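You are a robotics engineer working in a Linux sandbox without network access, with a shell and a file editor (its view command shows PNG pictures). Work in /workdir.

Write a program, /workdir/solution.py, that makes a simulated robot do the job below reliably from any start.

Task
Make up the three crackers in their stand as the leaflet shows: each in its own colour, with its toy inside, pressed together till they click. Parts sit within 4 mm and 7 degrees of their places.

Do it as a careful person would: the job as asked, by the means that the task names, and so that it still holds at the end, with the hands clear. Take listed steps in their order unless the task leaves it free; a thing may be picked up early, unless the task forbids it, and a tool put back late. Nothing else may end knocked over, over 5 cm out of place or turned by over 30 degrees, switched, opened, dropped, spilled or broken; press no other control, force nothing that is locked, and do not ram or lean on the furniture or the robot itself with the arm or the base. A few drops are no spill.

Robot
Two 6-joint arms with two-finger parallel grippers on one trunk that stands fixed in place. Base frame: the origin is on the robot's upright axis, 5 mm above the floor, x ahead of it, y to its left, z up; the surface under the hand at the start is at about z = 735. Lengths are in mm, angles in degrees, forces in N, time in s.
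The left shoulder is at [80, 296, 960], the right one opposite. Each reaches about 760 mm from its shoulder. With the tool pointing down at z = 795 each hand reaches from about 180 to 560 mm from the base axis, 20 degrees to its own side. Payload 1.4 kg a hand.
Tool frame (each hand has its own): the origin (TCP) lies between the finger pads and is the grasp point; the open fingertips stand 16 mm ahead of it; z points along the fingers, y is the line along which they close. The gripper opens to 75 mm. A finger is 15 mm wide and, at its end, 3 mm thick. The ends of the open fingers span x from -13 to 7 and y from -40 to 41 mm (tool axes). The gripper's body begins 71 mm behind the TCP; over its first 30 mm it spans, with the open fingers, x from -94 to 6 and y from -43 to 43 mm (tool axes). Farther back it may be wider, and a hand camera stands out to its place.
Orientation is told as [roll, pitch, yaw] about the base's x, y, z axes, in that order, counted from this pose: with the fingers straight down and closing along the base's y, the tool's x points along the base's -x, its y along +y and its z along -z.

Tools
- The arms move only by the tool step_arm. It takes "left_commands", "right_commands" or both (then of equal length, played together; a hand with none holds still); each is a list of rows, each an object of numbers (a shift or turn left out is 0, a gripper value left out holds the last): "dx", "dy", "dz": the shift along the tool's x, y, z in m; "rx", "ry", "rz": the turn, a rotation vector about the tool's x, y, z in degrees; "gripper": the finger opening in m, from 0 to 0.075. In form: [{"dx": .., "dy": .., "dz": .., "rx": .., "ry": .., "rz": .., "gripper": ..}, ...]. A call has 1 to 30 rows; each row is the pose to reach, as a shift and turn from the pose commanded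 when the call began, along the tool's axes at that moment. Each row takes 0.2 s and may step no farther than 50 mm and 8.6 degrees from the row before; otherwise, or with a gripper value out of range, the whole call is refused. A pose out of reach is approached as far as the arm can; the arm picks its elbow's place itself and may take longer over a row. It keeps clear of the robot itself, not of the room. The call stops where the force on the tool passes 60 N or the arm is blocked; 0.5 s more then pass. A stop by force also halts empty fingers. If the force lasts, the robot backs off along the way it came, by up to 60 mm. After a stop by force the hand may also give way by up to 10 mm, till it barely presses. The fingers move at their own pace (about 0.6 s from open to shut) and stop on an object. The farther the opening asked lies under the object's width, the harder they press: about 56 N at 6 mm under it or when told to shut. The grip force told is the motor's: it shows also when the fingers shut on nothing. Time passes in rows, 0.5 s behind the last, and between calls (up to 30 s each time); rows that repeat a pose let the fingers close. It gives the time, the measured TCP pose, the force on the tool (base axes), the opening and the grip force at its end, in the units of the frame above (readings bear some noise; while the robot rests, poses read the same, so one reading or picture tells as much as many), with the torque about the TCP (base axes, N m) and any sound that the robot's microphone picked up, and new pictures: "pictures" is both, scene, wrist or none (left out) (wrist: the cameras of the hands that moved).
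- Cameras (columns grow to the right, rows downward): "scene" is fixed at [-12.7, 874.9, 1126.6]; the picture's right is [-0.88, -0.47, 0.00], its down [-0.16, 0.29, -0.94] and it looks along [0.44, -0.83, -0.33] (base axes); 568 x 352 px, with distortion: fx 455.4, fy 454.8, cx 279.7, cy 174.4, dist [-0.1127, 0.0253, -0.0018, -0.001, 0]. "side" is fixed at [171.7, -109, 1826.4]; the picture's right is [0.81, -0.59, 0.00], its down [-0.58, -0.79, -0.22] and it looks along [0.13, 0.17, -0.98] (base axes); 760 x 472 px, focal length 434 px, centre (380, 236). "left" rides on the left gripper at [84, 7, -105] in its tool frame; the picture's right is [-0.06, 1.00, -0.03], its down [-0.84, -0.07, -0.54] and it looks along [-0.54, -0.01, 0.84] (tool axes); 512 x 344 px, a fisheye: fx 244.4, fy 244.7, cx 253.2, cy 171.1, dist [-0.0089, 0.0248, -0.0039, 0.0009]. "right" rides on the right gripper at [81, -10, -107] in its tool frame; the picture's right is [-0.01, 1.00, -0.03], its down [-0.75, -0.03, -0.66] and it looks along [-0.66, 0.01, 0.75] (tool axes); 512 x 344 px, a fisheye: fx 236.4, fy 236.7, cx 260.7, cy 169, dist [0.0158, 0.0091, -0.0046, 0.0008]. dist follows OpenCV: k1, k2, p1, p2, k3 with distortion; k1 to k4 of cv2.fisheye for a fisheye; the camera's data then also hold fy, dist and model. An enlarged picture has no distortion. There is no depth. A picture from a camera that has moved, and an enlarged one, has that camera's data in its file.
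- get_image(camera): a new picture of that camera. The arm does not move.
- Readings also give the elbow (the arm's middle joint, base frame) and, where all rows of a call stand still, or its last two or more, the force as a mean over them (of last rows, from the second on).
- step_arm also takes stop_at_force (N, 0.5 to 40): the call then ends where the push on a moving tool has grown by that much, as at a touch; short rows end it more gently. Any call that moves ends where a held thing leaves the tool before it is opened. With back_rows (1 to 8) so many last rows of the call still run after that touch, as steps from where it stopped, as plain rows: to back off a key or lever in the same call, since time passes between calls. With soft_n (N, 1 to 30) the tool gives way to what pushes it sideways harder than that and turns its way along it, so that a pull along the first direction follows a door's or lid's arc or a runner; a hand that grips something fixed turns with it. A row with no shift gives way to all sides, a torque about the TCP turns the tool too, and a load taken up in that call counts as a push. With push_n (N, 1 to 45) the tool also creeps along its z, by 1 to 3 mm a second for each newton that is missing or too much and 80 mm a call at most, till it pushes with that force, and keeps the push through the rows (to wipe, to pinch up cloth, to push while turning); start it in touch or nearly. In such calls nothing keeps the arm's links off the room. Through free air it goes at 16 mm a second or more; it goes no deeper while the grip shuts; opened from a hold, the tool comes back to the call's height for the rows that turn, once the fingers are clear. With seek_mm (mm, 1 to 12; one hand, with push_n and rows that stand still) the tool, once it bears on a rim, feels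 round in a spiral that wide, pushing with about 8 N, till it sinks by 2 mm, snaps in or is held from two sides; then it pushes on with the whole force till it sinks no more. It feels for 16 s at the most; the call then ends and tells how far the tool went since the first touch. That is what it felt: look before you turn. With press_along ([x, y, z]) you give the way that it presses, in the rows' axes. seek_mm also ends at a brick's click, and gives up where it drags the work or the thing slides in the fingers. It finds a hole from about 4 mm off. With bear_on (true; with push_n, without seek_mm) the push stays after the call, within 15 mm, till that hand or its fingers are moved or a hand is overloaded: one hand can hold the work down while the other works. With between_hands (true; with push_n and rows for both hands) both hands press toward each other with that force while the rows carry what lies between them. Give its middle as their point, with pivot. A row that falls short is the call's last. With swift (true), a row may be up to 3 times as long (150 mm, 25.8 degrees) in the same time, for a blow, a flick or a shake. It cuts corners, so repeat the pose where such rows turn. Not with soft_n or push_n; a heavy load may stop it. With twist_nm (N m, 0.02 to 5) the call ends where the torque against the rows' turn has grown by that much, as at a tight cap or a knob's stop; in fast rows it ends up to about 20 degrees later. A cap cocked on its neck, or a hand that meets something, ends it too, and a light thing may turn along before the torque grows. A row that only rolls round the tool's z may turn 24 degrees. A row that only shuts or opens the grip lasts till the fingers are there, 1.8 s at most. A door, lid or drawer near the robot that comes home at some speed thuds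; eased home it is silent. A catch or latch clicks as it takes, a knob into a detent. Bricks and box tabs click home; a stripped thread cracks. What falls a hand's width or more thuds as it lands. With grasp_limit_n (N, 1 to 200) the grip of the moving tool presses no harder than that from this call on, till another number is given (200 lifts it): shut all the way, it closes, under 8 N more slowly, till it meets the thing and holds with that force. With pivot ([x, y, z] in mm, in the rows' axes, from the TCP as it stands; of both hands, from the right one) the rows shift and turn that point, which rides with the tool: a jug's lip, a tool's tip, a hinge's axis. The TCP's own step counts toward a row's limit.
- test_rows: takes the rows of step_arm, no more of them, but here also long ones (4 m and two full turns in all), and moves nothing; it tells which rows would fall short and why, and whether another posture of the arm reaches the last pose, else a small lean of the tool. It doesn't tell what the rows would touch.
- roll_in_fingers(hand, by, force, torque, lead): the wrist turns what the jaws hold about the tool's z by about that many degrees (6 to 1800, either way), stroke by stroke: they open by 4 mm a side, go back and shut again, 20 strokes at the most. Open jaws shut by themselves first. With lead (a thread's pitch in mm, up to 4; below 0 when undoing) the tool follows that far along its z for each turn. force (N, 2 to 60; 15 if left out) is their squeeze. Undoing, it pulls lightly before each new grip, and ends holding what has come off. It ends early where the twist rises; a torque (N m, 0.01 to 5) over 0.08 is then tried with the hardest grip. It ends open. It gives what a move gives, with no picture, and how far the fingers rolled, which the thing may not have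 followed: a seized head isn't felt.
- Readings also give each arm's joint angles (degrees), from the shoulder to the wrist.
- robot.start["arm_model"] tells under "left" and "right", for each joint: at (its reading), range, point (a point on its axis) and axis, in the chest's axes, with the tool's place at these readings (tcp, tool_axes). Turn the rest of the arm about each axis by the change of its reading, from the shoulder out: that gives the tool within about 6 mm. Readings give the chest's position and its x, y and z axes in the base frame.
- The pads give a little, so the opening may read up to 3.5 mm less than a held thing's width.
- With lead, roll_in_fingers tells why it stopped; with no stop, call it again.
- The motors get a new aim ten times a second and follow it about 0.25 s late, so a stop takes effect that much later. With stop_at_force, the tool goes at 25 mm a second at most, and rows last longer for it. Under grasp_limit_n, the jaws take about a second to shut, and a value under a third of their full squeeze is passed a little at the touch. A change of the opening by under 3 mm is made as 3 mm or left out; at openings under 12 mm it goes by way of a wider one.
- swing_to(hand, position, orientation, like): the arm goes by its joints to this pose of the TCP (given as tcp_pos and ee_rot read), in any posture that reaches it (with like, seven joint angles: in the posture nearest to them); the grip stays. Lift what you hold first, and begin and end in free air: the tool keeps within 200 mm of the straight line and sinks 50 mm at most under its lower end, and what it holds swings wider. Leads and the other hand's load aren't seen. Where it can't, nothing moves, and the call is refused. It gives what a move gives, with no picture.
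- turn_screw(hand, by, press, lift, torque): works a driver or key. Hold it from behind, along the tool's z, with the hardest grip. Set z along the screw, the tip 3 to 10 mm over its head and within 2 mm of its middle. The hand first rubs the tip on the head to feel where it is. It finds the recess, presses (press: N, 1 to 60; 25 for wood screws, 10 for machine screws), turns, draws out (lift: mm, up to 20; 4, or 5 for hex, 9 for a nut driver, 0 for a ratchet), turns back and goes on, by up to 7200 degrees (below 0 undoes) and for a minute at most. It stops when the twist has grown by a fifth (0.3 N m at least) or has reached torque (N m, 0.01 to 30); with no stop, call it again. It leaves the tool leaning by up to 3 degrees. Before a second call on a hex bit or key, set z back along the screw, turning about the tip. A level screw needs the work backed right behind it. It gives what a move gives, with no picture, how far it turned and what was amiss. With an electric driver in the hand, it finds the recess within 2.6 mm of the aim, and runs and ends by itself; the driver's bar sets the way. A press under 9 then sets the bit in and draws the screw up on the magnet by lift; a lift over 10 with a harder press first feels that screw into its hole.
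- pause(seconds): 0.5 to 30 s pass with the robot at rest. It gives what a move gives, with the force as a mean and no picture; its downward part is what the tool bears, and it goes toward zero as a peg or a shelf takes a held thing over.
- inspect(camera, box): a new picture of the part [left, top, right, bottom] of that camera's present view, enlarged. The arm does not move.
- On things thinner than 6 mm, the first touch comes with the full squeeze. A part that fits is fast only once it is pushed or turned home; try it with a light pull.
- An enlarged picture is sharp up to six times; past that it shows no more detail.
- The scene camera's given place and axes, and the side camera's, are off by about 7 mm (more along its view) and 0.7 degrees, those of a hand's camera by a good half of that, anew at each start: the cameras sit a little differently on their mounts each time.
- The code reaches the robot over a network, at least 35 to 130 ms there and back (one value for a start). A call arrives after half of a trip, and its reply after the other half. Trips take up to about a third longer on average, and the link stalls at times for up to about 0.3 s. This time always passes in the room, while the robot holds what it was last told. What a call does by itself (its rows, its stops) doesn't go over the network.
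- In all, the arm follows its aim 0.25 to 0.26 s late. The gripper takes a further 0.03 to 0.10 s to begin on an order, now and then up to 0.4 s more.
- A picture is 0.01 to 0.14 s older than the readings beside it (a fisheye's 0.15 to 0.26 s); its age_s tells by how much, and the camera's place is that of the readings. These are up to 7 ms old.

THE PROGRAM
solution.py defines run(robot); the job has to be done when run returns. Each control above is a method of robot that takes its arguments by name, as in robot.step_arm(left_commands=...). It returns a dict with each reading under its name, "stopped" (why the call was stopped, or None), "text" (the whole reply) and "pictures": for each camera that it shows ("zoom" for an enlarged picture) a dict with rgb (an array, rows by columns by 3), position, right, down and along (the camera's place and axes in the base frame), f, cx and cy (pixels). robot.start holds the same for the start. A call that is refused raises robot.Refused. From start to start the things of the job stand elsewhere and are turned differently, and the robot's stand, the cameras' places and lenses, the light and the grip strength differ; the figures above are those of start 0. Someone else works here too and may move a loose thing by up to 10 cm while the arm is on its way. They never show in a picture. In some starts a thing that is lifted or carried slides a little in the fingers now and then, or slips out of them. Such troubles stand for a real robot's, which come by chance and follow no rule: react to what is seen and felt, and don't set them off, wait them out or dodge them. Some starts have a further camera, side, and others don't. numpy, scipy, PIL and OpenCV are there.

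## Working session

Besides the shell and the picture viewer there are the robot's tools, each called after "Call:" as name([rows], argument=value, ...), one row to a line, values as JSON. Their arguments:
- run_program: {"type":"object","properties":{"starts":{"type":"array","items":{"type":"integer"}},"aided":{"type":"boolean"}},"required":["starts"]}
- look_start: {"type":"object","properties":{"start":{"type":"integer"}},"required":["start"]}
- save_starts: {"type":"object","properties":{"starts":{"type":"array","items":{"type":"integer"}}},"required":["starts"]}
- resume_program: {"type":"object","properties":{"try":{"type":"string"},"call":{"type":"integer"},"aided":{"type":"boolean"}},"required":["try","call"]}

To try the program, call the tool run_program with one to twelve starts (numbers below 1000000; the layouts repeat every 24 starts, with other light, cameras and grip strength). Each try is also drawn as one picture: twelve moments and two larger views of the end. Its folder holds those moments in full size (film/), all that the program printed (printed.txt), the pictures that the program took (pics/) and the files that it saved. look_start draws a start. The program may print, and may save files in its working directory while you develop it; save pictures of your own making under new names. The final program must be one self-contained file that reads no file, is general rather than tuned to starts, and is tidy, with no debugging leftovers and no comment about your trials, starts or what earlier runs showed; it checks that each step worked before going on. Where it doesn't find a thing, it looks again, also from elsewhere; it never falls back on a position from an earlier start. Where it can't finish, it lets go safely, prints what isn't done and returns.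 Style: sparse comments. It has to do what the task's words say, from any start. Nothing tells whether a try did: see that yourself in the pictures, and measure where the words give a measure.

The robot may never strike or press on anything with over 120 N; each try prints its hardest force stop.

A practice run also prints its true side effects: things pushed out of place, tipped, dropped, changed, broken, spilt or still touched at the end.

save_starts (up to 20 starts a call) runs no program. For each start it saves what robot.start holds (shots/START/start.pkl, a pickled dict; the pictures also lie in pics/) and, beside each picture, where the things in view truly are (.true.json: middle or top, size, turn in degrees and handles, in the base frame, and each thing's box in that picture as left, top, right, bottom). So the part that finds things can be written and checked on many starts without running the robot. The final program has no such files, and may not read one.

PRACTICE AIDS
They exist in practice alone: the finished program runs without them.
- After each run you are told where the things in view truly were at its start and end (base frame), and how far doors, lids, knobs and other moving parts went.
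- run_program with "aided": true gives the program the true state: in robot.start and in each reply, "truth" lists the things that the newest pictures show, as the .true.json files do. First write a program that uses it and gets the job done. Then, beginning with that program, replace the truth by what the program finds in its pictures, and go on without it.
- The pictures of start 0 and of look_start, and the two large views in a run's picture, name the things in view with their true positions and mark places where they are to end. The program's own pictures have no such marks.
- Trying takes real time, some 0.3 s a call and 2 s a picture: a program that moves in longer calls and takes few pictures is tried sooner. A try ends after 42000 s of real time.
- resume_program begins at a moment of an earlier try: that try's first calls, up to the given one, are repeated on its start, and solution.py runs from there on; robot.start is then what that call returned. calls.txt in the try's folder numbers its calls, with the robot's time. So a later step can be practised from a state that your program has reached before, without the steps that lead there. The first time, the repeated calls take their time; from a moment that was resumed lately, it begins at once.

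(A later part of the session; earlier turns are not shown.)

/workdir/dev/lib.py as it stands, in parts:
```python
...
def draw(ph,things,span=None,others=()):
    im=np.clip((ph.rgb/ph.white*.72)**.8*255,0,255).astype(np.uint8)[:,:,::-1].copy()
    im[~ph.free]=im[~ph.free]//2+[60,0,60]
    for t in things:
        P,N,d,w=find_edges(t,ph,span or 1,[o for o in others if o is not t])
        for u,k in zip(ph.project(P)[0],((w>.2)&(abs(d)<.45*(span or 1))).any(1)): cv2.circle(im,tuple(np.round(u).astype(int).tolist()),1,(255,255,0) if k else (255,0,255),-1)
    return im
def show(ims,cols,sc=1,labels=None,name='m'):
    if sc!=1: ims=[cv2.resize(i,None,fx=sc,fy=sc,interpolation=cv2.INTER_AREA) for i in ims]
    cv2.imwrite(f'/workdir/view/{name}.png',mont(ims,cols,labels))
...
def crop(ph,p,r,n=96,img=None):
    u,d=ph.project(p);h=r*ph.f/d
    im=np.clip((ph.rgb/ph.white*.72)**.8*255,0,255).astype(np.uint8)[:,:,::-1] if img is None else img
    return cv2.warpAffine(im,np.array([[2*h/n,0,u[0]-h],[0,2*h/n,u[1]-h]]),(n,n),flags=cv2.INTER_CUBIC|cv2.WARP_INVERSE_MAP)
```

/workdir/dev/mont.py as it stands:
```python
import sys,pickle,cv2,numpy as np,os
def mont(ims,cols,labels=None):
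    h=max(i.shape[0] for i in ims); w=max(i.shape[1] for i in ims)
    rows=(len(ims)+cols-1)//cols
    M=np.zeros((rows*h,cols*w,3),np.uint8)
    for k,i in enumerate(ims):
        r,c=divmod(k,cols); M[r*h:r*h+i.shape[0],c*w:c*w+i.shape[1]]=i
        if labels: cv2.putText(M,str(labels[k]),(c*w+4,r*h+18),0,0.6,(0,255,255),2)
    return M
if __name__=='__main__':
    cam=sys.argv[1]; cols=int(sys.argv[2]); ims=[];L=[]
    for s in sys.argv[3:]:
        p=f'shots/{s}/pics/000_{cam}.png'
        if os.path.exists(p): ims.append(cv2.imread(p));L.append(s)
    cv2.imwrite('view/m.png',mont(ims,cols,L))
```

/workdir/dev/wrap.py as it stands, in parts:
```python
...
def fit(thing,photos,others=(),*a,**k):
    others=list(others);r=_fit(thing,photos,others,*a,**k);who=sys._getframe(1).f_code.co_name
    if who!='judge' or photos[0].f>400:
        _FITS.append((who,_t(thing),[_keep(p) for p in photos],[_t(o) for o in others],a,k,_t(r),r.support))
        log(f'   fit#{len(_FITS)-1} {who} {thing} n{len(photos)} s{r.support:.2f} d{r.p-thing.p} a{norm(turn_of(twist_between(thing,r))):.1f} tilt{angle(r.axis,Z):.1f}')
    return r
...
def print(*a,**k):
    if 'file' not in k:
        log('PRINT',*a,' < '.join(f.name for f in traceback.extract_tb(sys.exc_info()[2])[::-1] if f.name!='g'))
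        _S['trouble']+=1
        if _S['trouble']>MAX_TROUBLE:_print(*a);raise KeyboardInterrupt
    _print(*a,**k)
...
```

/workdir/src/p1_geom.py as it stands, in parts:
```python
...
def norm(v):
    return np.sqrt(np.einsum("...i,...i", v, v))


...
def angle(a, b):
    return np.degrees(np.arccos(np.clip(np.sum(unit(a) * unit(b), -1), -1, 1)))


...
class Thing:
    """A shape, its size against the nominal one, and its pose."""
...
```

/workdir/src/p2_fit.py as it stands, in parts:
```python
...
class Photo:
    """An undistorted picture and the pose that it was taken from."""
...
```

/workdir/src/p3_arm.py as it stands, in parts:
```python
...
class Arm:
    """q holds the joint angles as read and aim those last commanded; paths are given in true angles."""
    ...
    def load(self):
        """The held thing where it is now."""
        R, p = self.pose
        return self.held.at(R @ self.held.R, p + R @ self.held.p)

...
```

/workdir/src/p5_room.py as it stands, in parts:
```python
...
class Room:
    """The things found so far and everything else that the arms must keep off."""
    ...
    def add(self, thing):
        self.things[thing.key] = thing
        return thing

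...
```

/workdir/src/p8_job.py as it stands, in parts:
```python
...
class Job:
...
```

Call:
run_program(starts=[3,2,7,10], aided=true)

```text
start 3: the program ran to its end; ended at 1507 s after 920 calls; force stops 0; side effects: none; picture: runs/011_start3/film.png
truly, at the start (base frame, mm): cracker stand middle [364.0, -49.0, 753.0], turned -168.0 degrees; red cracker foot middle [389.0, 323.0, 778.0], turned -178.0 degrees; wooden die middle [212.0, -346.0, 754.0], turned -130.0 degrees; green cracker foot middle [240.0, 255.0, 778.0], turned -180.0 degrees; little brass bell middle [442.0, -214.0, 758.0], turned -4.0 degrees; blue cracker foot middle [482.0, 87.0, 778.0], turned -60.0 degrees; toy toadstool middle [345.0, -341.0, 757.0], turned -106.0 degrees; red cracker tube middle [278.0, 76.0, 766.0], turned 132.0 degrees; red cracker crown middle [352.0, -211.0, 767.0], turned 46.0 degrees; green cracker tube middle [509.0, 290.0, 766.0], turned 19.0 degrees; green cracker crown middle [437.0, -396.0, 763.0], turned -16.0 degrees; blue cracker tube middle [379.0, 213.0, 766.0], turned 153.0 degrees; blue cracker crown middle [443.0, -296.0, 767.0], turned 64.0 degrees; cracker board middle [349.0, -7.0, 738.0], turned -95.0 degrees; cracker leaflet middle [676.0, 1.0, 867.0], turned -95.0 degrees
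truly, at the end (base frame, mm): cracker stand middle [363.0, -50.0, 753.0], turned -168.0 degrees; red cracker foot middle [457.0, -35.0, 787.0], turned -165.0 degrees; wooden die middle [459.0, -35.0, 834.0], turned -168.0 degrees; green cracker foot middle [365.0, -55.0, 787.0], turned -177.0 degrees; little brass bell middle [365.0, -55.0, 837.0], turned -161.0 degrees; blue cracker foot middle [272.0, -77.0, 787.0], turned -99.0 degrees; toy toadstool middle [270.0, -74.0, 837.0], turned 175.0 degrees; red cracker tube middle [278.0, 76.0, 766.0], turned 132.0 degrees; red cracker crown middle [352.0, -211.0, 767.0], turned 46.0 degrees; green cracker tube middle [509.0, 290.0, 766.0], turned 19.0 degrees; green cracker crown middle [437.0, -396.0, 763.0], turned -17.0 degrees; blue cracker tube middle [304.0, 288.0, 766.0], turned 167.0 degrees; blue cracker crown middle [443.0, -296.0, 767.0], turned 64.0 degrees; cracker board middle [349.0, -7.0, 738.0], turned -95.0 degrees; cracker leaflet middle [676.0, 1.0, 867.0], turned -95.0 degrees
Looking again: the blue tube does not go in.
Looking again: a toy is nowhere to be seen.
Looking again: a toy is nowhere to be seen.
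Looking again: the blue foot is not where it was.
Looking again: the blue foot is not where it was.
ion.py", line 1826, in work
    print(f"Looking again: {error}.")
    ~~~~~^^^^^^^^^^^^^^^^^^^^^^^^^^^^
  File "solution.py", line 1917, in print
    if _S['trouble']>MAX_TROUBLE:_print(*a);raise KeyboardInterrupt
                                            ^^^^^^^^^^^^^^^^^^^^^^^
KeyboardInterrupt

start 2: the program ran to its end; ended at 1737 s after 998 calls; force stops 0; side effects: none; picture: runs/011_start2/film.png
truly, at the start (base frame, mm): cracker stand middle [409.0, -60.0, 761.0], turned 172.0 degrees; red cracker foot middle [392.0, 178.0, 783.0], turned 166.0 degrees; wooden die middle [370.0, -149.0, 761.0], turned -8.0 degrees; green cracker foot middle [468.0, 366.0, 783.0], turned 113.0 degrees; little brass bell middle [469.0, -344.0, 765.0], turned 102.0 degrees; blue cracker foot middle [508.0, 122.0, 783.0], turned -118.0 degrees; toy toadstool middle [329.0, -209.0, 764.0], turned 36.0 degrees; red cracker tube middle [273.0, 242.0, 772.0], turned 94.0 degrees; red cracker crown middle [352.0, -375.0, 769.0], turned -85.0 degrees; green cracker tube middle [335.0, 20.0, 772.0], turned 72.0 degrees; green cracker crown middle [435.0, -210.0, 773.0], turned 6.0 degrees; blue cracker tube middle [255.0, 159.0, 772.0], turned -6.0 degrees; blue cracker crown middle [513.0, -268.0, 773.0], turned -2.0 degrees; cracker board middle [395.0, 4.0, 747.0], turned -85.0 degrees; brass candle cup middle [462.0, -476.0, 761.0], turned -37.0 degrees
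truly, at the end (base frame, mm): cracker stand middle [410.0, -60.0, 761.0], turned 172.0 degrees; red cracker foot middle [293.0, -151.0, 773.0], turned -127.0 degrees; wooden die middle [256.0, -124.0, 766.0], turned -128.0 degrees; green cracker foot middle [409.0, -66.0, 791.0], turned 55.0 degrees; little brass bell middle [409.0, -66.0, 836.0], turned -46.0 degrees; blue cracker foot middle [325.0, -54.0, 791.0], turned -156.0 degrees; toy toadstool middle [323.0, -51.0, 836.0], turned -112.0 degrees; red cracker tube middle [242.0, -113.0, 773.0], turned 53.0 degrees; red cracker crown middle [355.0, -375.0, 769.0], turned -57.0 degrees; green cracker tube middle [335.0, 20.0, 773.0], turned 72.0 degrees; green cracker crown middle [435.0, -210.0, 773.0], turned 6.0 degrees; blue cracker tube middle [255.0, 159.0, 772.0], turned -6.0 degrees; blue cracker crown middle [514.0, -268.0, 773.0], turned -2.0 degrees; brass candle cup middle [462.0, -476.0, 761.0], turned -37.0 degrees
Looking again: the red foot is not where it was.
Looking again: the red foot is not where it was.
Looking again: a foot is nowhere to be seen.
Looking again: a foot is nowhere to be seen.
Looking again: a foot is nowhere to be seen.
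ion.py", line 1826, in work
    print(f"Looking again: {error}.")
    ~~~~~^^^^^^^^^^^^^^^^^^^^^^^^^^^^
  File "solution.py", line 1917, in print
    if _S['trouble']>MAX_TROUBLE:_print(*a);raise KeyboardInterrupt
                                            ^^^^^^^^^^^^^^^^^^^^^^^
KeyboardInterrupt

start 7: the program ran to its end; ended at 1116 s after 700 calls; force stops 0; side effects: none; picture: runs/011_start7/film.png
truly, at the start (base frame, mm): cracker stand middle [452.0, 134.0, 756.0], turned -103.0 degrees; red cracker foot middle [437.0, -184.0, 778.0], turned -163.0 degrees; wooden die middle [383.0, -66.0, 757.0], turned 58.0 degrees; green cracker foot middle [286.0, 291.0, 778.0], turned -5.0 degrees; little brass bell middle [461.0, -95.0, 760.0], turned 169.0 degrees; blue cracker foot middle [281.0, 120.0, 778.0], turned -167.0 degrees; toy toadstool middle [370.0, -132.0, 760.0], turned 96.0 degrees; red cracker tube middle [245.0, 427.0, 768.0], turned -34.0 degrees; red cracker crown middle [476.0, 360.0, 768.0], turned -53.0 degrees; green cracker tube middle [318.0, 149.0, 768.0], turned -166.0 degrees; green cracker crown middle [408.0, 506.0, 768.0], turned -127.0 degrees; blue cracker tube middle [484.0, -25.0, 768.0], turned 137.0 degrees; blue cracker crown middle [550.0, -140.0, 768.0], turned 4.0 degrees; cracker board middle [401.0, 152.0, 742.0], turned -83.0 degrees; brass candle cup middle [607.0, -374.0, 762.0], turned -82.0 degrees; brass candle cup middle [639.0, -471.0, 762.0], turned -113.0 degrees
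truly, at the end (base frame, mm): cracker stand middle [454.0, 129.0, 756.0], turned -103.0 degrees; red cracker foot middle [479.0, 210.0, 786.0], turned -90.0 degrees; wooden die middle [478.0, 209.0, 827.0], turned -103.0 degrees; green cracker foot middle [493.0, 119.0, 777.0], turned -100.0 degrees; little brass bell middle [567.0, 23.0, 747.0], turned 50.0 degrees; blue cracker foot middle [440.0, 46.0, 786.0], turned 122.0 degrees; toy toadstool middle [441.0, 46.0, 830.0], turned 53.0 degrees; red cracker tube middle [245.0, 427.0, 768.0], turned -34.0 degrees; red cracker crown middle [476.0, 360.0, 768.0], turned -53.0 degrees; green cracker tube middle [346.0, -103.0, 787.0], turned -7.0 degrees; green cracker crown middle [408.0, 506.0, 768.0], turned -127.0 degrees; blue cracker tube middle [484.0, -25.0, 768.0], turned 137.0 degrees; blue cracker crown middle [550.0, -140.0, 768.0], turned 4.0 degrees; cracker board middle [401.0, 152.0, 742.0], turned -83.0 degrees; cracker leaflet middle [722.0, 143.0, 871.0], turned -77.0 degrees
Looking again: neither hand can take the bell.
Looking again: the green foot is not where it was.
Looking again: the green foot is not where it was.
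Looking again: the green foot is not where it was.
Looking again: the green foot is not where it was.
ion.py", line 1826, in work
    print(f"Looking again: {error}.")
    ~~~~~^^^^^^^^^^^^^^^^^^^^^^^^^^^^
  File "solution.py", line 1917, in print
    if _S['trouble']>MAX_TROUBLE:_print(*a);raise KeyboardInterrupt
                                            ^^^^^^^^^^^^^^^^^^^^^^^
KeyboardInterrupt

start 10: the program ran to its end; ended at 1368 s after 831 calls; force stops 0; side effects: cracker red foot on the floor; cracker red tube on the floor; cracker die on the floor; picture: runs/011_start10/film.png
truly, at the start (base frame, mm): cracker stand middle [399.0, -66.0, 763.0], turned -88.0 degrees; red cracker foot middle [356.0, 187.0, 788.0], turned -9.0 degrees; wooden die middle [408.0, -379.0, 764.0], turned 175.0 degrees; green cracker foot middle [307.0, 267.0, 788.0], turned -132.0 degrees; little brass bell middle [351.0, -231.0, 767.0], turned 179.0 degrees; blue cracker foot middle [246.0, -125.0, 788.0], turned -135.0 degrees; toy toadstool middle [409.0, -282.0, 767.0], turned 97.0 degrees; red cracker tube middle [261.0, 85.0, 776.0], turned 157.0 degrees; red cracker crown middle [244.0, -262.0, 776.0], turned 75.0 degrees; green cracker tube middle [538.0, 232.0, 776.0], turned -176.0 degrees; green cracker crown middle [301.0, -376.0, 776.0], turned -67.0 degrees; blue cracker tube middle [457.0, 242.0, 776.0], turned 167.0 degrees; blue cracker crown middle [310.0, -303.0, 776.0], turned -109.0 degrees; cracker board middle [364.0, -44.0, 748.0], turned -102.0 degrees; cracker leaflet middle [696.0, -90.0, 876.0], turned -107.0 degrees
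truly, at the end (base frame, mm): cracker stand middle [399.0, -66.0, 763.0], turned -88.0 degrees; red cracker foot middle [276.0, 568.0, 28.0], turned 48.0 degrees; wooden die middle [232.0, 311.0, 15.0], turned 73.0 degrees; green cracker foot middle [406.0, -66.0, 796.0], turned 110.0 degrees; little brass bell middle [407.0, -67.0, 847.0], turned 118.0 degrees; blue cracker foot middle [409.0, -161.0, 796.0], turned 137.0 degrees; toy toadstool middle [409.0, -161.0, 847.0], turned 79.0 degrees; red cracker tube middle [329.0, 521.0, 28.0], turned -132.0 degrees; red cracker crown middle [244.0, -263.0, 776.0], turned 75.0 degrees; green cracker tube middle [538.0, 232.0, 776.0], turned -176.0 degrees; green cracker crown middle [301.0, -376.0, 776.0], turned -67.0 degrees; blue cracker tube middle [457.0, 242.0, 776.0], turned 167.0 degrees; blue cracker crown middle [310.0, -303.0, 776.0], turned -109.0 degrees; brass candle cup middle [395.0, -558.0, 768.0], turned -102.0 degrees; brass candle cup middle [377.0, -643.0, 768.0], turned -102.0 degrees; brass candle cup middle [464.0, -572.0, 768.0], turned -101.0 degrees
Looking again: the right arm was stopped: stopped in row 7 (right hand): the held thing left the tool; the commanded pose is now the measured one.
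Looking again: the red foot is not where it was.
Looking again: a foot is nowhere to be seen.
Looking again: a foot is nowhere to be seen.
Looking again: a foot is nowhere to be seen.
ion.py", line 1826, in work
    print(f"Looking again: {error}.")
    ~~~~~^^^^^^^^^^^^^^^^^^^^^^^^^^^^
  File "solution.py", line 1917, in print
    if _S['trouble']>MAX_TROUBLE:_print(*a);raise KeyboardInterrupt
                                            ^^^^^^^^^^^^^^^^^^^^^^^
KeyboardInterrupt
```

```bash
cd /workdir; tail -1 runs/011_start*/log.txt 2>/dev/null; for s in 3 2 7 10; do tail -n1 runs/011_start$s/log.txt; done; grep -n "GRASP\|CHECK\|PRINT\|SOUND\|STOP" runs/011_start2/log.txt | cut -c1-170 | head -30
```

```text
[920 1507s] END real 1533 cpu 256
[998 1737s] END real 1769 cpu 381
[700 1116s] END real 1174 cpu 200
[831 1368s] END real 1435 cpu 289
16:[64 120s] == GRASP blue foot left cost 3.9 final True lean 21 open 62
42:[106 179s]   CHECK blue foot True clicked False TRUE [ 0.4 -1.1 -0.1] tilt 0 base [409.0, -60.0, 761.0] 0
44:[108 189s] == GRASP green foot left cost 4.0 final True lean 21 open 62
70:[162 255s]   CHECK green foot True clicked False TRUE [-0.2 -0.2 -0.1] tilt 0 base [409.0, -60.0, 761.0] 0
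72:[164 265s] == GRASP red foot left cost 4.3 final True lean 30 open 62
106:[236 345s]   CHECK red foot True clicked False TRUE [ 0.2 -0.3 -0.1] tilt 0 base [409.0, -60.0, 761.0] 0
108:[238 354s] == GRASP toadstool right cost 4.2 final True lean 0 open 42
129:[276 409s]   CHECK toadstool True clicked False TRUE [-1.   1.  -0.4] tilt 0 base [324.0, -55.0, 791.0] 0
131:[278 419s] == GRASP bell right cost 5.5 final True lean 0 open 42
152:[318 474s]   CHECK bell True clicked False TRUE [ 0.   0.  -0.6] tilt 0 base [408.0, -66.0, 791.0] 0
154:[320 483s] == GRASP die right cost 20.0 final False lean 0 open 38
165:[342 514s] == GRASP die right cost 11.5 final True lean 10 open 38
186:[385 567s]   CHECK die True clicked False TRUE [-1.   0.  -0.1] tilt 0 base [492.0, -78.0, 791.0] 0
188:[387 576s] == GRASP red tube left cost 6.7 final True lean 29 open 62
216:[437 652s] SOUND heard: snap
225:[445 660s]   CHECK red tube False clicked False TRUE [0.  0.  0.2] tilt 0 base [494.0, -78.0, 791.0] 0
227:[447 668s] == GRASP red tube right cost 4.7 final True lean 20 open 62
234:[469 713s] PRINT Looking again: the red foot is not where it was. sight < measure < place < step < work
263:[611 995s] == GRASP red foot right cost 4.0 final True lean 18 open 62
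265:[614 1000s] PRINT Looking again: the red foot is not where it was. grasp < step < work
297:[742 1245s] PRINT Looking again: a foot is nowhere to be seen. step < work
325:[863 1483s] PRINT Looking again: a foot is nowhere to be seen. step < work
361:[998 1737s] PRINT Looking again: a foot is nowhere to be seen. step < work
```

```bash
cd /workdir && awk '/GRASP red tube/{f=1} f{print} /PRINT/{if(f)exit}' runs/011_start2/log.txt | cut -c1-190 | head -90
```

```text
[387 576s] == GRASP red tube left cost 6.7 final True lean 29 open 62
[390 596s]    fit#91 grasp red tube n1 s0.94 d[-0.1  0.3  1.1] a0.3 tilt89.2
[397 605s]   grasped True gap 41.9 of 43.7 [ 0.8 -0.2 -0.4]
[400 608s]    fit#92 feel red tube n1 s0.73 d[ 1.  -0.4 -2.2] a0.8 tilt90.0
[405 622s]    fit#93 feel red tube n1 s0.62 d[-0.1 -1.3 -1.7] a0.4 tilt0.3
[405 622s]    fit#94 sight red foot n1 s0.92 d[-2.6  2.  -0.5] a0.0 tilt0.1
[407 623s]    fit#95 sight red foot n1 s0.93 d[ 0.1 -2.5 -1.5] a0.0 tilt0.1
[407 623s]    fit#96 sight red tube n2 s0.63 d[3.4 4.  0.9] a0.6 tilt0.9
[407 623s]   sight [ 9.9 57.   0.9] [ 8.6  4.5 56.9] TRUE [ 6.   5.  58.2] tilt 1 base [492.0, -78.0, 791.0] 0 lean 60 watch [325.  32.  93.]
[411 627s]   lower 50.0 [ 0.6 48.3  0.1] F [-1.5 -0.1  0.3]
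[412 629s]   lower 16.5 [ 0.3 17.2  0.2] F [0.3 0.9 0.3]
[414 629s]    fit#97 feel red tube n1 s0.70 d[-2.5 -1.6  0.3] a0.6 tilt0.8
[414 629s]    fit#98 sight red foot n1 s0.86 d[ 0.2  0.5 -1. ] a0.2 tilt0.0
[415 629s]    fit#99 sight red foot n1 s0.95 d[-0.3 -3.  -0.5] a0.0 tilt0.0
[415 629s]    fit#100 sight red tube n2 s0.74 d[ 0.3  1.4 -0.1] a0.7 tilt0.1
[415 629s]   sight [ 2.3 18.4  0.1] [-2.2 -0.7 18.4] TRUE [-3.  -1.  18.2] tilt 0 base [492.0, -78.0, 791.0] 0 lean 60 watch [325.  32.  89.]
[418 633s]   lower 12.0 [ 0.1 12.6  0.3] F [ 1.8 -1.7 -0.1]
[419 634s]   lower 10.3 [ 0.6 10.2  0.2] F [ 2.8 -1.2 -0.4]
[421 636s]   lower 8.1 [0.  7.4 0.2] F [-2.3  0.2 -0.1]
[424 639s]   lower 5.9 [1.2 6.5 0.3] F [1.6 0.4 3.3]
[427 642s]   lower 3.6 [1.6 6.1 0.6] F [ 0.4 -0.7  2. ]
[430 645s]   lower 1.4 [2.9 5.4 0.6] F [0.2 0.1 5. ]
[431 646s]   press 3 [ 0.1 -0.2 -0. ] tilt 0.1 F [0.  2.3 6.9] gap 41.9
[432 646s]   press 6 [-0.3 -0.6 -0.1] tilt 0.3 F [-1.9  2.1 11.1] gap 41.9
[433 648s]   press 9 [-0.3 -0.8  0. ] tilt 0.4 F [-2.5  1.2 10.5] gap 41.9
[434 648s]   press 12 [-1.4 -0.  -2.7] tilt 0.6 F [-1.4  0.6 14.2] gap 41.9
[435 649s]   press 15 [-1.2 -0.4 -3.7] tilt 0.7 F [-0.7 -0.7 16.8] gap 41.9
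[436 650s]   press 18 [-2.3  0.  -5.9] tilt 0.9 F [-0.9 -0.8 20. ] gap 41.9
[437 652s] SOUND heard: snap
[437 652s]   press 21 [-3.1 -1.  -6.9] tilt 0.8 F [-1.8 -0.2 23.5] gap 41.9
[438 652s]   press 24 [ -3.4  -0.9 -10.2] tilt 1.1 F [-0.5  0.  24.4] gap 41.9
[439 654s]   press 27 [ -3.2  -0.9 -11.5] tilt 1.1 F [ 0.3 -0.9 28.4] gap 41.9
[440 654s]   press 16 [-1.3 -1.1 -5.6] tilt 0.4 F [-2.6  1.  18.3] gap 41.9
[441 655s]   press 8 [-0.8 -0.4 -6.3] tilt 0.3 F [-3.7  0.8 12.4] gap 41.9
[442 656s]   press 0 [-0.3  1.7 -7. ] tilt 0.3 F [-3.3  2.3  4.9] gap 41.9
[445 660s]    fit#101 check red foot n1 s0.87 d[ 0.4 -3.   0. ] a0.0 tilt0.0
[445 660s]    fit#102 check red tube n1 s0.88 d[ 1.6 -0.3 -1.1] a0.0 tilt0.0
[445 660s]   CHECK red tube False clicked False TRUE [0.  0.  0.2] tilt 0 base [494.0, -78.0, 791.0] 0
[447 668s] STEP state11
[447 668s] == GRASP red tube right cost 4.7 final True lean 20 open 62
[450 690s]    fit#103 grasp red tube n1 s0.94 d[ 2.8 -3.2  0.9] a0.2 tilt0.2
[460 703s]   grasped True gap 41.9 of 43.7 [ 0.6 -0.  -0.1]
[463 706s]    fit#104 feel red tube n1 s0.75 d[ 1.9  1.7 -0.6] a0.6 tilt0.4
[467 712s]    fit#105 feel red tube n1 s0.60 d[ 0.4  0.3 -0.3] a0.2 tilt0.2
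[467 712s]    fit#106 sight red foot n1 s0.15 d[ 0.5 -1.5  0. ] a0.0 tilt0.1
[469 713s]    fit#107 sight red foot n1 s0.02 d[-0.3 -0.  -0.3] a0.0 tilt0.0
[469 713s] PRINT Looking again: the red foot is not where it was. sight < measure < place < step < work
```

```bash
cd /workdir && for s in 7 10; do grep -h "GRASP\|CHECK\|PRINT" runs/011_start$s/log.txt | cut -c1-100 | head -17; grep -B6 -A1 -m1 SOUND runs/011_start$s/log.txt| cut -c1-100; done; awk '/GRASP blue tube/{f=1} f{print} /PRINT/{if(f)exit}' runs/011_start3/log.txt | cut -c1-150 | head -48
```

```text
[108 198s] == GRASP blue foot left cost 4.0 final True lean 11 open 61
[161 266s]   CHECK blue foot True clicked False TRUE [-1.1  0.4  0.4] tilt 0 base [452.0, 134.0, 756
[163 275s] == GRASP green foot left cost 4.0 final True lean 10 open 61
[208 331s]   CHECK green foot True clicked False TRUE [ 0.4 -0.8  0.4] tilt 0 base [452.0, 134.0, 75
[210 339s] == GRASP red foot left cost 4.7 final True lean 40 open 61
[262 408s]   CHECK red foot True clicked False TRUE [ 0.9 -0.   0.4] tilt 0 base [453.0, 134.0, 756.
[264 417s] == GRASP toadstool right cost 4.7 final True lean 20 open 42
[300 465s]   CHECK toadstool True clicked False TRUE [ 0.  -1.  -0.7] tilt 0 base [440.0, 51.0, 786.
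[302 474s] == GRASP die left cost 7.7 final True lean 1 open 31
[344 533s]   CHECK die True clicked False TRUE [ 0.   0.  -0.5] tilt 0 base [477.0, 215.0, 786.0] 0
[346 543s] PRINT Looking again: neither hand can take the bell. step < work
[397 627s] == GRASP bell right cost 7.8 final True lean 38 open 42
[443 680s]   CHECK bell True clicked False TRUE [2.  1.  0.1] tilt 0 base [458.0, 132.0, 786.0] 0
[445 689s] == GRASP green tube left cost 6.1 final True lean 39 open 61
[505 776s]   CHECK green tube False clicked False TRUE [0.  0.  1.2] tilt 0 base [459.0, 128.0, 786.
[507 786s] == GRASP green tube left cost 4.6 final True lean 30 open 61
[527 827s] PRINT Looking again: the green foot is not where it was. sight < measure < place < step <
[64 117s] == GRASP red foot left cost 3.9 final True lean 10 open 67
[112 179s]   CHECK red foot True clicked False TRUE [ 0.8 -0.1 -0.4] tilt 0 base [399.0, -66.0, 763.
[114 188s] == GRASP blue foot right cost 3.9 final True lean 11 open 67
[160 249s]   CHECK blue foot True clicked False TRUE [ 0.2 -0.4 -0.4] tilt 0 base [399.0, -66.0, 763
[162 258s] == GRASP green foot left cost 4.1 final True lean 20 open 67
[213 321s]   CHECK green foot True clicked False TRUE [ 0.5 -0.2 -0.4] tilt 0 base [399.0, -66.0, 76
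[215 330s] == GRASP toadstool right cost 4.1 final True lean 10 open 45
[249 373s]   CHECK toadstool True clicked False TRUE [0.  0.  0.6] tilt 0 base [409.0, -161.0, 796.0
[251 381s] == GRASP bell right cost 5.1 final True lean 0 open 38
[266 410s] PRINT Looking again: the right arm was stopped: stopped in row 7 (right hand): the held t
[320 502s] == GRASP bell right cost 5.2 final True lean 0 open 38
[360 557s]   CHECK bell True clicked False TRUE [ 1.  -1.   0.3] tilt 0 base [406.0, -66.0, 796.0] 0
[362 566s] == GRASP die right cost 6.6 final True lean 12 open 33
[403 615s]   CHECK die True clicked False TRUE [0.  0.  0.2] tilt 0 base [403.0, 29.0, 796.0] 0
[405 625s] == GRASP red tube left cost 5.6 final True lean 40 open 67
[470 716s]   CHECK red tube False clicked False TRUE [0.  0.  0.1] tilt 0 base [403.0, 29.0, 796.0] 
[472 725s] == GRASP red tube left cost 4.7 final True lean 20 open 67
[456 702s]   lower -0.8 [0.2 0.3 0. ] F [-0.3 -0.3  2.4]
[457 703s]   press 3 [ 0.2 -0.4 -0.3] tilt 0.1 F [-0.6  1.2  4.9] gap 46.8
[458 704s]   press 6 [ 0.3 -0.3 -0.5] tilt 0.2 F [-0.1  0.8  7.1] gap 46.6
[459 705s]   press 9 [ 0.6 -0.8 -0.8] tilt 0.3 F [ 0.1  0.3 10.4] gap 46.6
[460 706s]   press 12 [ 0.9 -1.6 -0.7] tilt 0.5 F [-0.1  0.3 12.6] gap 46.8
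[461 707s]   press 15 [ 0.4 -1.2 -1.2] tilt 0.4 F [-0.4  0.8 15.5] gap 46.6
[462 708s] SOUND heard: snap
[462 708s]   press 18 [ 0.5 -1.4 -1.8] tilt 0.4 F [ 0.1 -0.2 18.4] gap 46.8
[359 559s] == GRASP blue tube left cost 6.9 final True lean 21 open 66
[362 579s]    fit#88 grasp blue tube n1 s0.90 d[ 0.6 -0.   0.3] a0.4 tilt90.5
[365 585s]   grasped True gap 46.9 of 48.4 [0.3 0.1 0.5]
[368 588s]    fit#89 feel blue tube n1 s0.92 d[ 0.3  0.3 -2.1] a0.8 tilt89.7
[373 604s]    fit#90 feel blue tube n1 s0.73 d[ 0.1 -0.5  0. ] a0.2 tilt1.1
[373 604s]    fit#91 sight blue foot n1 s0.49 d[-0.4  0.8  0.3] a0.0 tilt0.3
[375 606s]    fit#92 sight blue foot n1 s0.69 d[-0.  -1.1 -0.7] a0.0 tilt0.3
[375 606s]    fit#93 sight blue tube n2 s0.43 d[-0.  -0.3 -0.4] a1.5 tilt2.3
[375 606s]   sight [ 4.2 55.4  2.3] [-2.5  1.2 55.3] TRUE [-3.   4.  51.3] tilt 1 base [272.0, -76.0, 787.0] 0 lean 68 watch [299.  14.  46.]
[377 608s]   lower 50.0 [ 0.8 49.3  0.5] F [-0.6 -0.2  1. ]
[379 611s]   lower 17.5 [ 0.6 16.3  0.3] F [-0.8  0.   0.5]
[381 612s]    fit#94 feel blue tube n1 s0.56 d[-0.1 -0.6  0.2] a1.7 tilt1.9
[381 612s]    fit#95 sight blue foot n1 s0.49 d[-0.9 -3.4  2.4] a0.1 tilt0.4
[382 612s]    fit#96 sight blue foot n1 s0.69 d[ 1.5  1.  -2.5] a0.0 tilt0.4
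[382 612s]    fit#97 sight blue tube n2 s0.56 d[-3.3  3.6 -2.5] a1.6 tilt1.4
[382 612s]   sight [ 5.8 11.5  1.4] [-2.2  6.3 11.5] TRUE [ 0.   2.  12.3] tilt 1 base [272.0, -76.0, 787.0] 0 lean 71 watch [295.  14.  48.]
[390 620s]   lower 13.0 [ 1.6 14.6  0.5] F [ 1.2 -0.8 -0.6]
[393 624s]   lower 11.3 [1.2 9.8 0.2] F [-2.2  0.   0.3]
[396 627s]   lower 9.3 [0.5 9.7 0.1] F [-0.9  0.9  0.6]
[399 630s]   lower 7.3 [1.8 9.5 0.5] F [ 1.5 -0.7  2.4]
[402 633s]   lower 5.3 [2.5 9.1 0.8] F [-1.1  0.3  3.1]
[405 636s]   lower 17.5 [ 0.4 16.9  0.2] F [-0.9 -0.1 -0.3]
[407 637s]    fit#98 feel blue tube n1 s0.23 d[ -2.4 -10.7   2.2] a1.8 tilt1.6
[407 637s]    fit#99 feel blue tube n1 s0.23 d[-0.  -1.9  4.2] a8.5 tilt11.3
[407 637s]    fit#100 feel blue tube n1 s0.34 d[-0.4 -1.3  0.7] a14.8 tilt5.4
[407 637s]    fit#101 feel blue tube n1 s0.19 d[1.9 5.2 1.8] a0.3 tilt45.0
[407 637s]    fit#102 feel blue tube n1 s0.20 d[ 1.6  3.2 -2.5] a5.3 tilt40.0
[407 637s]    fit#103 feel blue tube n1 s0.22 d[ -2.8 -11.7  -3.2] a0.4 tilt0.2
[407 637s]    fit#104 feel blue tube n1 s0.10 d[-1.  -2.7  3.8] a2.9 tilt16.9
[407 637s]    fit#105 feel blue tube n1 s0.18 d[2.6 7.2 3.5] a6.2 tilt26.4
[407 637s]    fit#106 feel blue tube n1 s0.18 d[1.2 3.5 5.7] a3.4 tilt41.4
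[407 637s]    fit#107 feel blue tube n1 s0.18 d[ 2.   4.  11.2] a18.1 tilt27.1
[407 637s]    fit#108 sight blue foot n1 s0.56 d[0.7 0.4 0.8] a0.0 tilt0.3
[408 637s]    fit#109 sight blue foot n1 s0.68 d[ 0.9  0.6 -3.3] a0.0 tilt0.3
[408 637s]    fit#110 sight blue tube n2 s0.55 d[ 0.1 -1.1 -0.7] a4.3 tilt1.1
[408 637s]   sight [ 0.9 16.6  1.1] [-0.2  0.1 16.6] TRUE [ 2.  -4.  17.3] tilt 1 base [272.0, -76.0, 787.0] 0 lean 70 watch [295.  13.  49.]
[411 642s]   lower 13.0 [ 0.5 13.   0. ] F [-0.2  0.  -1.9]
[414 645s]   lower 11.3 [ 1.5 10.3  0.4] F [ 0.   0.3 -1.4]
[417 648s]   lower 9.3 [ 0.1 10.3  0.1] F [ 1.1 -1.2 -0.5]
[420 651s]   lower 7.3 [2.9 9.5 0.7] F [ 1.9 -0.1 -0.9]
[423 655s]   lower 5.3 [2.9 8.7 0.9] F [-0.6  0.2  4.6]
[429 661s]   lower 17.5 [ 4.2 14.1  1.3] F [ 0.2 -0.3 -1.6]
[431 662s]    fit#111 feel blue tube n1 s0.23 d[-1.9 -9.2  2.3] a2.6 tilt2.3
[431 662s]    fit#112 feel blue tube n1 s0.19 d[-0.7 -2.9  3.5] a13.6 tilt6.0
[431 662s]    fit#113 feel blue tube n1 s0.34 d[-0.1  0.   0.6] a15.7 tilt5.0
[431 662s]    fit#114 feel blue tube n1 s0.19 d[ 3.   8.6 -3.6] a5.1 tilt39.4
[431 662s]    fit#115 feel blue tube n1 s0.22 d[ 0.2  0.3 -1.5] a6.5 tilt39.0
[431 662s]    fit#116 feel blue tube n1 s0.19 d[-1.2 -6.2 -5.1] a1.7 tilt1.4
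```

```bash
cd /workdir && awk '/GRASP green tube/{f=1} f{print} /PRINT/{if(f)exit}' runs/011_start7/log.txt | grep -v "fit#" | cut -c1-130 | head -48 | tail -42; cat >> dev/lib.py <<'E'
def mk(t): return Thing(*t)
def mkph(run,d):
    im=cv2.imread(f'/workdir/runs/{run}/p{d["id"]:03d}.png',-1);p=Photo.__new__(Photo);p.rgb=im[:,:,2::-1].copy();p.free=im[:,:,3]>230;p.__dict__.update(d);return p
def fits(run): return pickle.load(open(f'/workdir/runs/{run}/fits.pkl','rb'))
def getfit(run,i,F=None):
    who,t,P,O,a,k,r,s=(F or fits(run))[i];r=mk(r);r.support=s;return who,mk(t),[mkph(run,p) for p in P],[mk(o) for o in O],a,k,r
def state(run,n):
    d=pickle.load(open(f'/workdir/runs/{run}/state{n:02d}.pkl','rb'));arms=[]
    for v in d['arms']:a=Arm.__new__(Arm);a.__dict__.update(v);a.held=a.held and mk(a.held);arms.append(a)
    room=Room(arms);room.__dict__.update(d['room']);[room.add(mk(t)) for t in d['things']];job=Job.__new__(Job);job.arms,job.room,job.done=arms,room,d['done']
    return job,[mkph(run,p) for p in d['photos']]
E
cat > dev/vf.py <<'E'
from lib import *
run=sys.argv[1];ims=[];L=[];sc=float(os.environ.get('SC',.6))
for i in sys.argv[2:]:
    if '_' in i:run=i;continue
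    who,t,P,O,a,k,r=getfit(run,int(i))
    for p in P:ims.append(draw(p,[r],None,O));L.append(f'{i} {who} {r.support:.2f}')
show(ims,int(1300/512/sc),sc,L)
E
cd dev; sed -i 's/tolist()),1,(255,255,0)/tolist()),2,(255,255,0)/' lib.py; python vf.py 011_start3 90 91 92 94 95 97 98
```

```text
[445 689s] == GRASP green tube left cost 6.1 final True lean 39 open 61
[454 715s]   grasped True gap 40.2 of 43.0 [ 0.1 -0.2 -0.6]
[464 736s]   sight [ 4.9 58.2  1.5] [-2.3  3.5 58.2] TRUE [-5.   3.  58.2] tilt 1 base [458.0, 132.0, 786.0] 0 lean 50 watch [227.
[465 737s]   lower 50.0 [ 0.4 51.1  0.1] F [ 2.8  0.1 -0.2]
[466 739s]   lower 16.4 [ 0.3 15.3  0.2] F [ 0.7 -0.1  1.4]
[469 740s]   sight [ 1.8 15.8  0.3] [-1.8 -1.  15.8] TRUE [-3.  -1.  16.2] tilt 0 base [458.0, 132.0, 786.0] 0 lean 50 watch [227.
[477 748s]   lower 11.9 [ 0.5 11.   0.1] F [-0.2 -0.3  1. ]
[479 750s]   lower 10.2 [0.1 9.5 0. ] F [-0.4 -0.7  0.2]
[482 753s]   lower 8.0 [0.9 7.8 0.2] F [-1.1  0.3 -0.6]
[485 756s]   lower 5.8 [1.  6.7 0.1] F [-1.5  0.1 -0.1]
[488 759s]   lower 3.6 [1.7 6.4 0.4] F [0.8 0.6 4.9]
[491 762s]   lower 1.4 [2.7 5.8 0.8] F [-0.4  2.1  6.2]
[492 763s]   press 3 [ 0.6 -0.8 -0. ] tilt 0.5 F [-2.3  1.   9.1] gap 40.2
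[493 764s]   press 6 [ 0.5 -1.2  0.4] tilt 0.6 F [-0.9  1.1 11.6] gap 40.2
[494 764s]   press 9 [ 1.2 -1.3  0.6] tilt 0.7 F [-3.4  0.3 15.5] gap 40.2
[495 766s]   press 12 [ 1.  -1.6  0.9] tilt 0.8 F [-2.2  0.6 16.3] gap 40.2
[496 766s]   press 15 [ 0.7 -1.5  1.1] tilt 0.7 F [-1.   0.3 19.7] gap 40.2
[497 767s]   press 18 [-0.8  0.5 -3.8] tilt 0.4 F [-0.2 -0.6 20.5] gap 40.2
[498 768s]   press 21 [-1.3  2.5 -8.7] tilt 1.0 F [ 0.2 -0.2 21. ] gap 40.5
[499 769s]   press 24 [ -4.4  11.  -27.6] tilt 4.7 F [ 2.3  1.2 22. ] gap 40.5
[500 770s]   press 14 [ -2.1   7.6 -27.5] tilt 2.5 F [ 1.9  2.9 13. ] gap 40.5
[501 772s]   press 7 [ -3.4   6.6 -27.9] tilt 2.3 F [-0.2  0.8  6.1] gap 40.2
[502 772s]   press 0 [  0.7  -3.  -21.7] tilt 1.6 F [-0.9  0.2  1.4] gap 40.2
[505 776s]   CHECK green tube False clicked False TRUE [0.  0.  1.2] tilt 0 base [459.0, 128.0, 786.0] 0
[507 786s] STEP state11
[507 786s] == GRASP green tube left cost 4.6 final True lean 30 open 61
[518 814s]   grasped True gap 40.9 of 43.0 [-1.1  0.2  0.2]
[527 827s] PRINT Looking again: the green foot is not where it was. sight < measure < place < step < work
```

View /workdir/view/m.png

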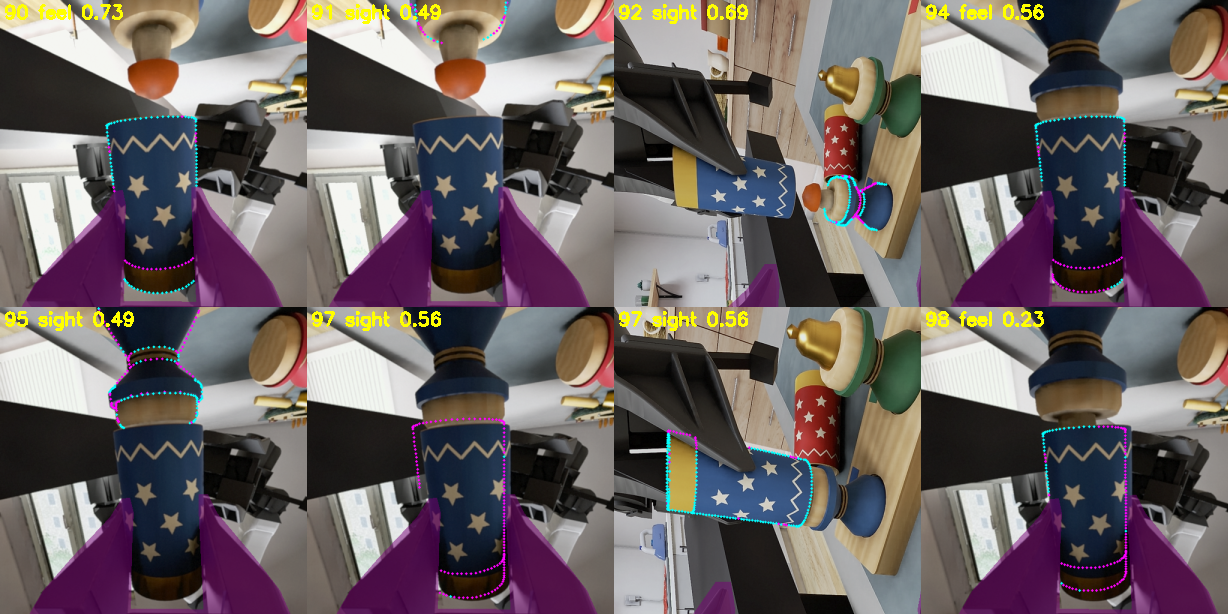

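```bash
cd /workdir/dev; cat > t7.py <<'E'
from lib import *
ims=[]
for i in (92,95):
    who,t,P,O,a,k,r=getfit('011_start3',i);r2=fit(t,P,O,(10,5,3,1.5,1.5),(5,5,5,3,3,3));print(r2.support,r2.p-r.p,angle(r2.axis,Z),norm(P[0].p-t.p))
    for x in r,r2:ims.append(crop(P[0],t.p+Z*8,40,320,draw(P[0],[x],None,O)))
show(ims,4)
E
python t7.py; grep -h "sight blue foot\|check blue foot" ../runs/011_start3/log.txt | head -7 | cut -c1-100
```

```text
0.6770833333333334 [ 0.07 -0.09  0.08] 0.4947015963273158 323.05154853030115
0.5705521472392638 [0.25 2.44 0.83] 0.6325593060046584 141.22372632147088
[84 165s]    fit#17 sight blue foot n2 s0.48 d[ 0. -0. -0.] a0.1 tilt0.4
[90 170s]    fit#21 sight blue foot n2 s0.56 d[-0.3 -0.3 -2.7] a1.1 tilt0.8
[115 197s]    fit#23 check blue foot n1 s0.79 d[ 0.3  2.1 -2.3] a0.9 tilt0.9
[261 412s]    fit#55 sight blue foot n1 s0.84 d[-0.2  0.9 -1.4] a0.1 tilt0.1
[263 414s]    fit#56 sight blue foot n1 s0.75 d[ 0.7 -0.4  2.6] a0.0 tilt0.1
[267 417s]    fit#59 sight blue foot n1 s0.94 d[ 0.4  0.1 -1. ] a0.2 tilt0.3
[268 417s]    fit#60 sight blue foot n1 s0.75 d[ 0.4 -0.6  3.4] a0.0 tilt0.3
```

View /workdir/view/m.png

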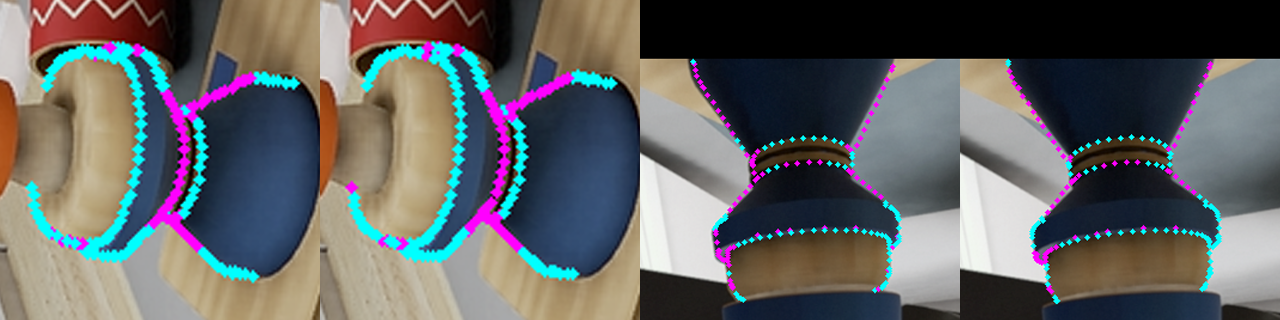

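```bash
cd /workdir/runs; grep "judge bell" 011_start7/log.txt | cut -c1-100|head -12; grep -o "bell \[[^|]*" 011_start7/log.txt | head -2; for s in 2 3 7 10; do for t in die bell toadstool; do grep "judge $t" 011_start$s/log.txt | head -4 | awk '{printf "%s/%s ",$7,$NF}'; echo -n "| "; done; echo; done; cat 011_start*/log.txt | grep -E "fit#.* (grasp|feel|check)" | sed -E 's/(red|green|blue) //' | awk '{k=$4" "$5; a[k]=a[k]" "substr($7,3)} END{for(k in a)print k,a[k]}' | sort | cut -c1-220; cd ../dev; python vf.py 011_start7 $(grep "judge bell" ../runs/011_start7/log.txt | head -2 | sed -E 's/.*fit#([0-9]+).*/\1/') $(grep -E "(feel|grasp) bell" ../runs/011_start7/log.txt | head -2 | sed -E 's/.*fit#([0-9]+).*/\1/') 011_start3 17
```

```text
[57 105s]    fit#4 judge bell n2 s0.00 d[ 3.5 -0.4  3.3] a2.0 tilt1.9
[57 105s]    fit#5 judge bell n2 s0.05 d[ 1.7  2.6 -2.6] a1.4 tilt45.9
[57 105s]    fit#6 judge bell n2 s0.07 d[-2.3  4.5 -3. ] a1.6 tilt98.6
[57 105s]    fit#7 judge bell n2 s0.03 d[-1.7  6.8 -1.2] a6.5 tilt6.5
[63 116s]    fit#8 judge bell n2 s0.29 d[ 1.6 -1.9 -0.6] a17.2 tilt23.5
[63 116s]    fit#9 judge bell n2 s0.44 d[-2.   2.5 -0.9] a19.6 tilt128.4
[63 116s]    fit#10 judge bell n2 s0.27 d[ 0.9 -4.5  6. ] a22.6 tilt77.4
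[63 116s]    fit#11 judge bell n2 s0.17 d[-2.7 -4.3  2.7] a4.7 tilt4.7
[69 124s]    fit#12 judge bell n2 s0.37 d[ 1.7 -4.8 -4.5] a5.2 tilt95.2
[69 124s]    fit#13 judge bell n2 s0.37 d[0.7 3.9 5.3] a17.7 tilt83.0
[69 124s]    fit#14 judge bell n2 s0.39 d[-0.3  0.4  3.7] a6.8 tilt133.0
[69 124s]    fit#15 judge bell n2 s0.22 d[ 4.  -1.  -6.8] a14.6 tilt14.6
bell [456. 344. 766.] t12 m0.29 size 0.955 floor 746.0 done 0
bell [ 516. -163.  760.] t2 m0.85 size 0.955 floor 746.0 done 5
s0.72/tilt1.2 s0.73/tilt0.1 s0.74/tilt89.6 s0.68/tilt1.1 | s0.92/tilt0.3 s0.93/tilt0.1 s0.31/tilt96.2 s0.39/tilt132.4 | s0.99/tilt0.2 s0.99/tilt0.2 s0.52/tilt35.4 s0.35/tilt71.1 | 
s0.98/tilt1.1 s0.99/tilt1.0 s0.30/tilt85.8 s0.64/tilt2.2 | s0.95/tilt0.5 s0.94/tilt0.5 s0.31/tilt118.8 s0.38/tilt143.7 | s0.95/tilt1.1 s0.45/tilt69.9 s0.96/tilt1.0 s0.51/tilt35.3 | 
s1.00/tilt1.0 s0.99/tilt1.1 s1.00/tilt1.0 s0.99/tilt1.1 | s0.00/tilt1.9 s0.05/tilt45.9 s0.07/tilt98.6 s0.03/tilt6.5 | s0.99/tilt0.5 s0.99/tilt0.5 s0.56/tilt34.2 s0.52/tilt70.3 | 
s1.00/tilt0.6 s0.99/tilt0.6 s0.96/tilt90.5 s0.99/tilt0.6 | s0.94/tilt0.6 s0.96/tilt0.3 s0.41/tilt89.9 s0.38/tilt136.3 | s0.99/tilt0.5 s0.99/tilt0.5 s0.54/tilt38.0 s0.54/tilt59.7 | 
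check bell  .93 .83 .90 .91
check die  .97 .97 .95 .98
check foot  .86 .79 .79 .76 .77 .85 .70 .80 .74 .84 .69 .68 .88 .87 .79 .86 .82 .73 .71 .82 .75 .83 .88 .77 .87 .78 .11
check stand  .95 .77 .78 .65 .81 .00 .65 .70 .48 .86 .75 .98
check toadstool  .99 .99 .89 .98
check tube  .92 .88 .84
feel bell  .77 .90 .83 .83 .99 .88 .86 .97 .79 .94 .79 .76 .80
feel die  .99 .85 .89 .96 .00 .91 .92 .92 .00 .00 .00 .00 .98 .00
feel foot  .99 .99 .99 .96 .93 .90 .95 .89 .89 .89 .83 .84 .92 .85 .86 .84 .87 .86 .88 .84 .88 .85 .97 .95 .93 .93 .98 .95 .93 .92 .89 .91 .92 .92 .90 .84 .81 .81
feel toadstool  .99 .97 .97 .98 .99 .99 .00 .94 .98 .90 .88 .87
feel tube  .77 .83 .81 .76 .73 .69 .74 .73 .62 .70 .75 .60 .73 .77 .92 .73 .56 .23 .23 .34 .19 .20 .22 .10 .18 .18 .18 .23 .19 .34 .19 .22 .19 .09 .20 .21 .22 .39 .46 .12 .16 .18 .25 .27 .13 .29 .13 .65 .92 .62 .66 .68 .
grasp bell  .82 .88 .85 .79 .98
grasp die  .94 .00 .00 .00 .00
grasp foot  .99 .99 .99 .96 .95 .94 .03 .95 .99 .98 .33 .37 .99 .97 .91 .19 .14 .22
grasp toadstool  .98 .98 .96 .98
grasp tube  .97 .95 .94 .94 .90 .96 .92
```

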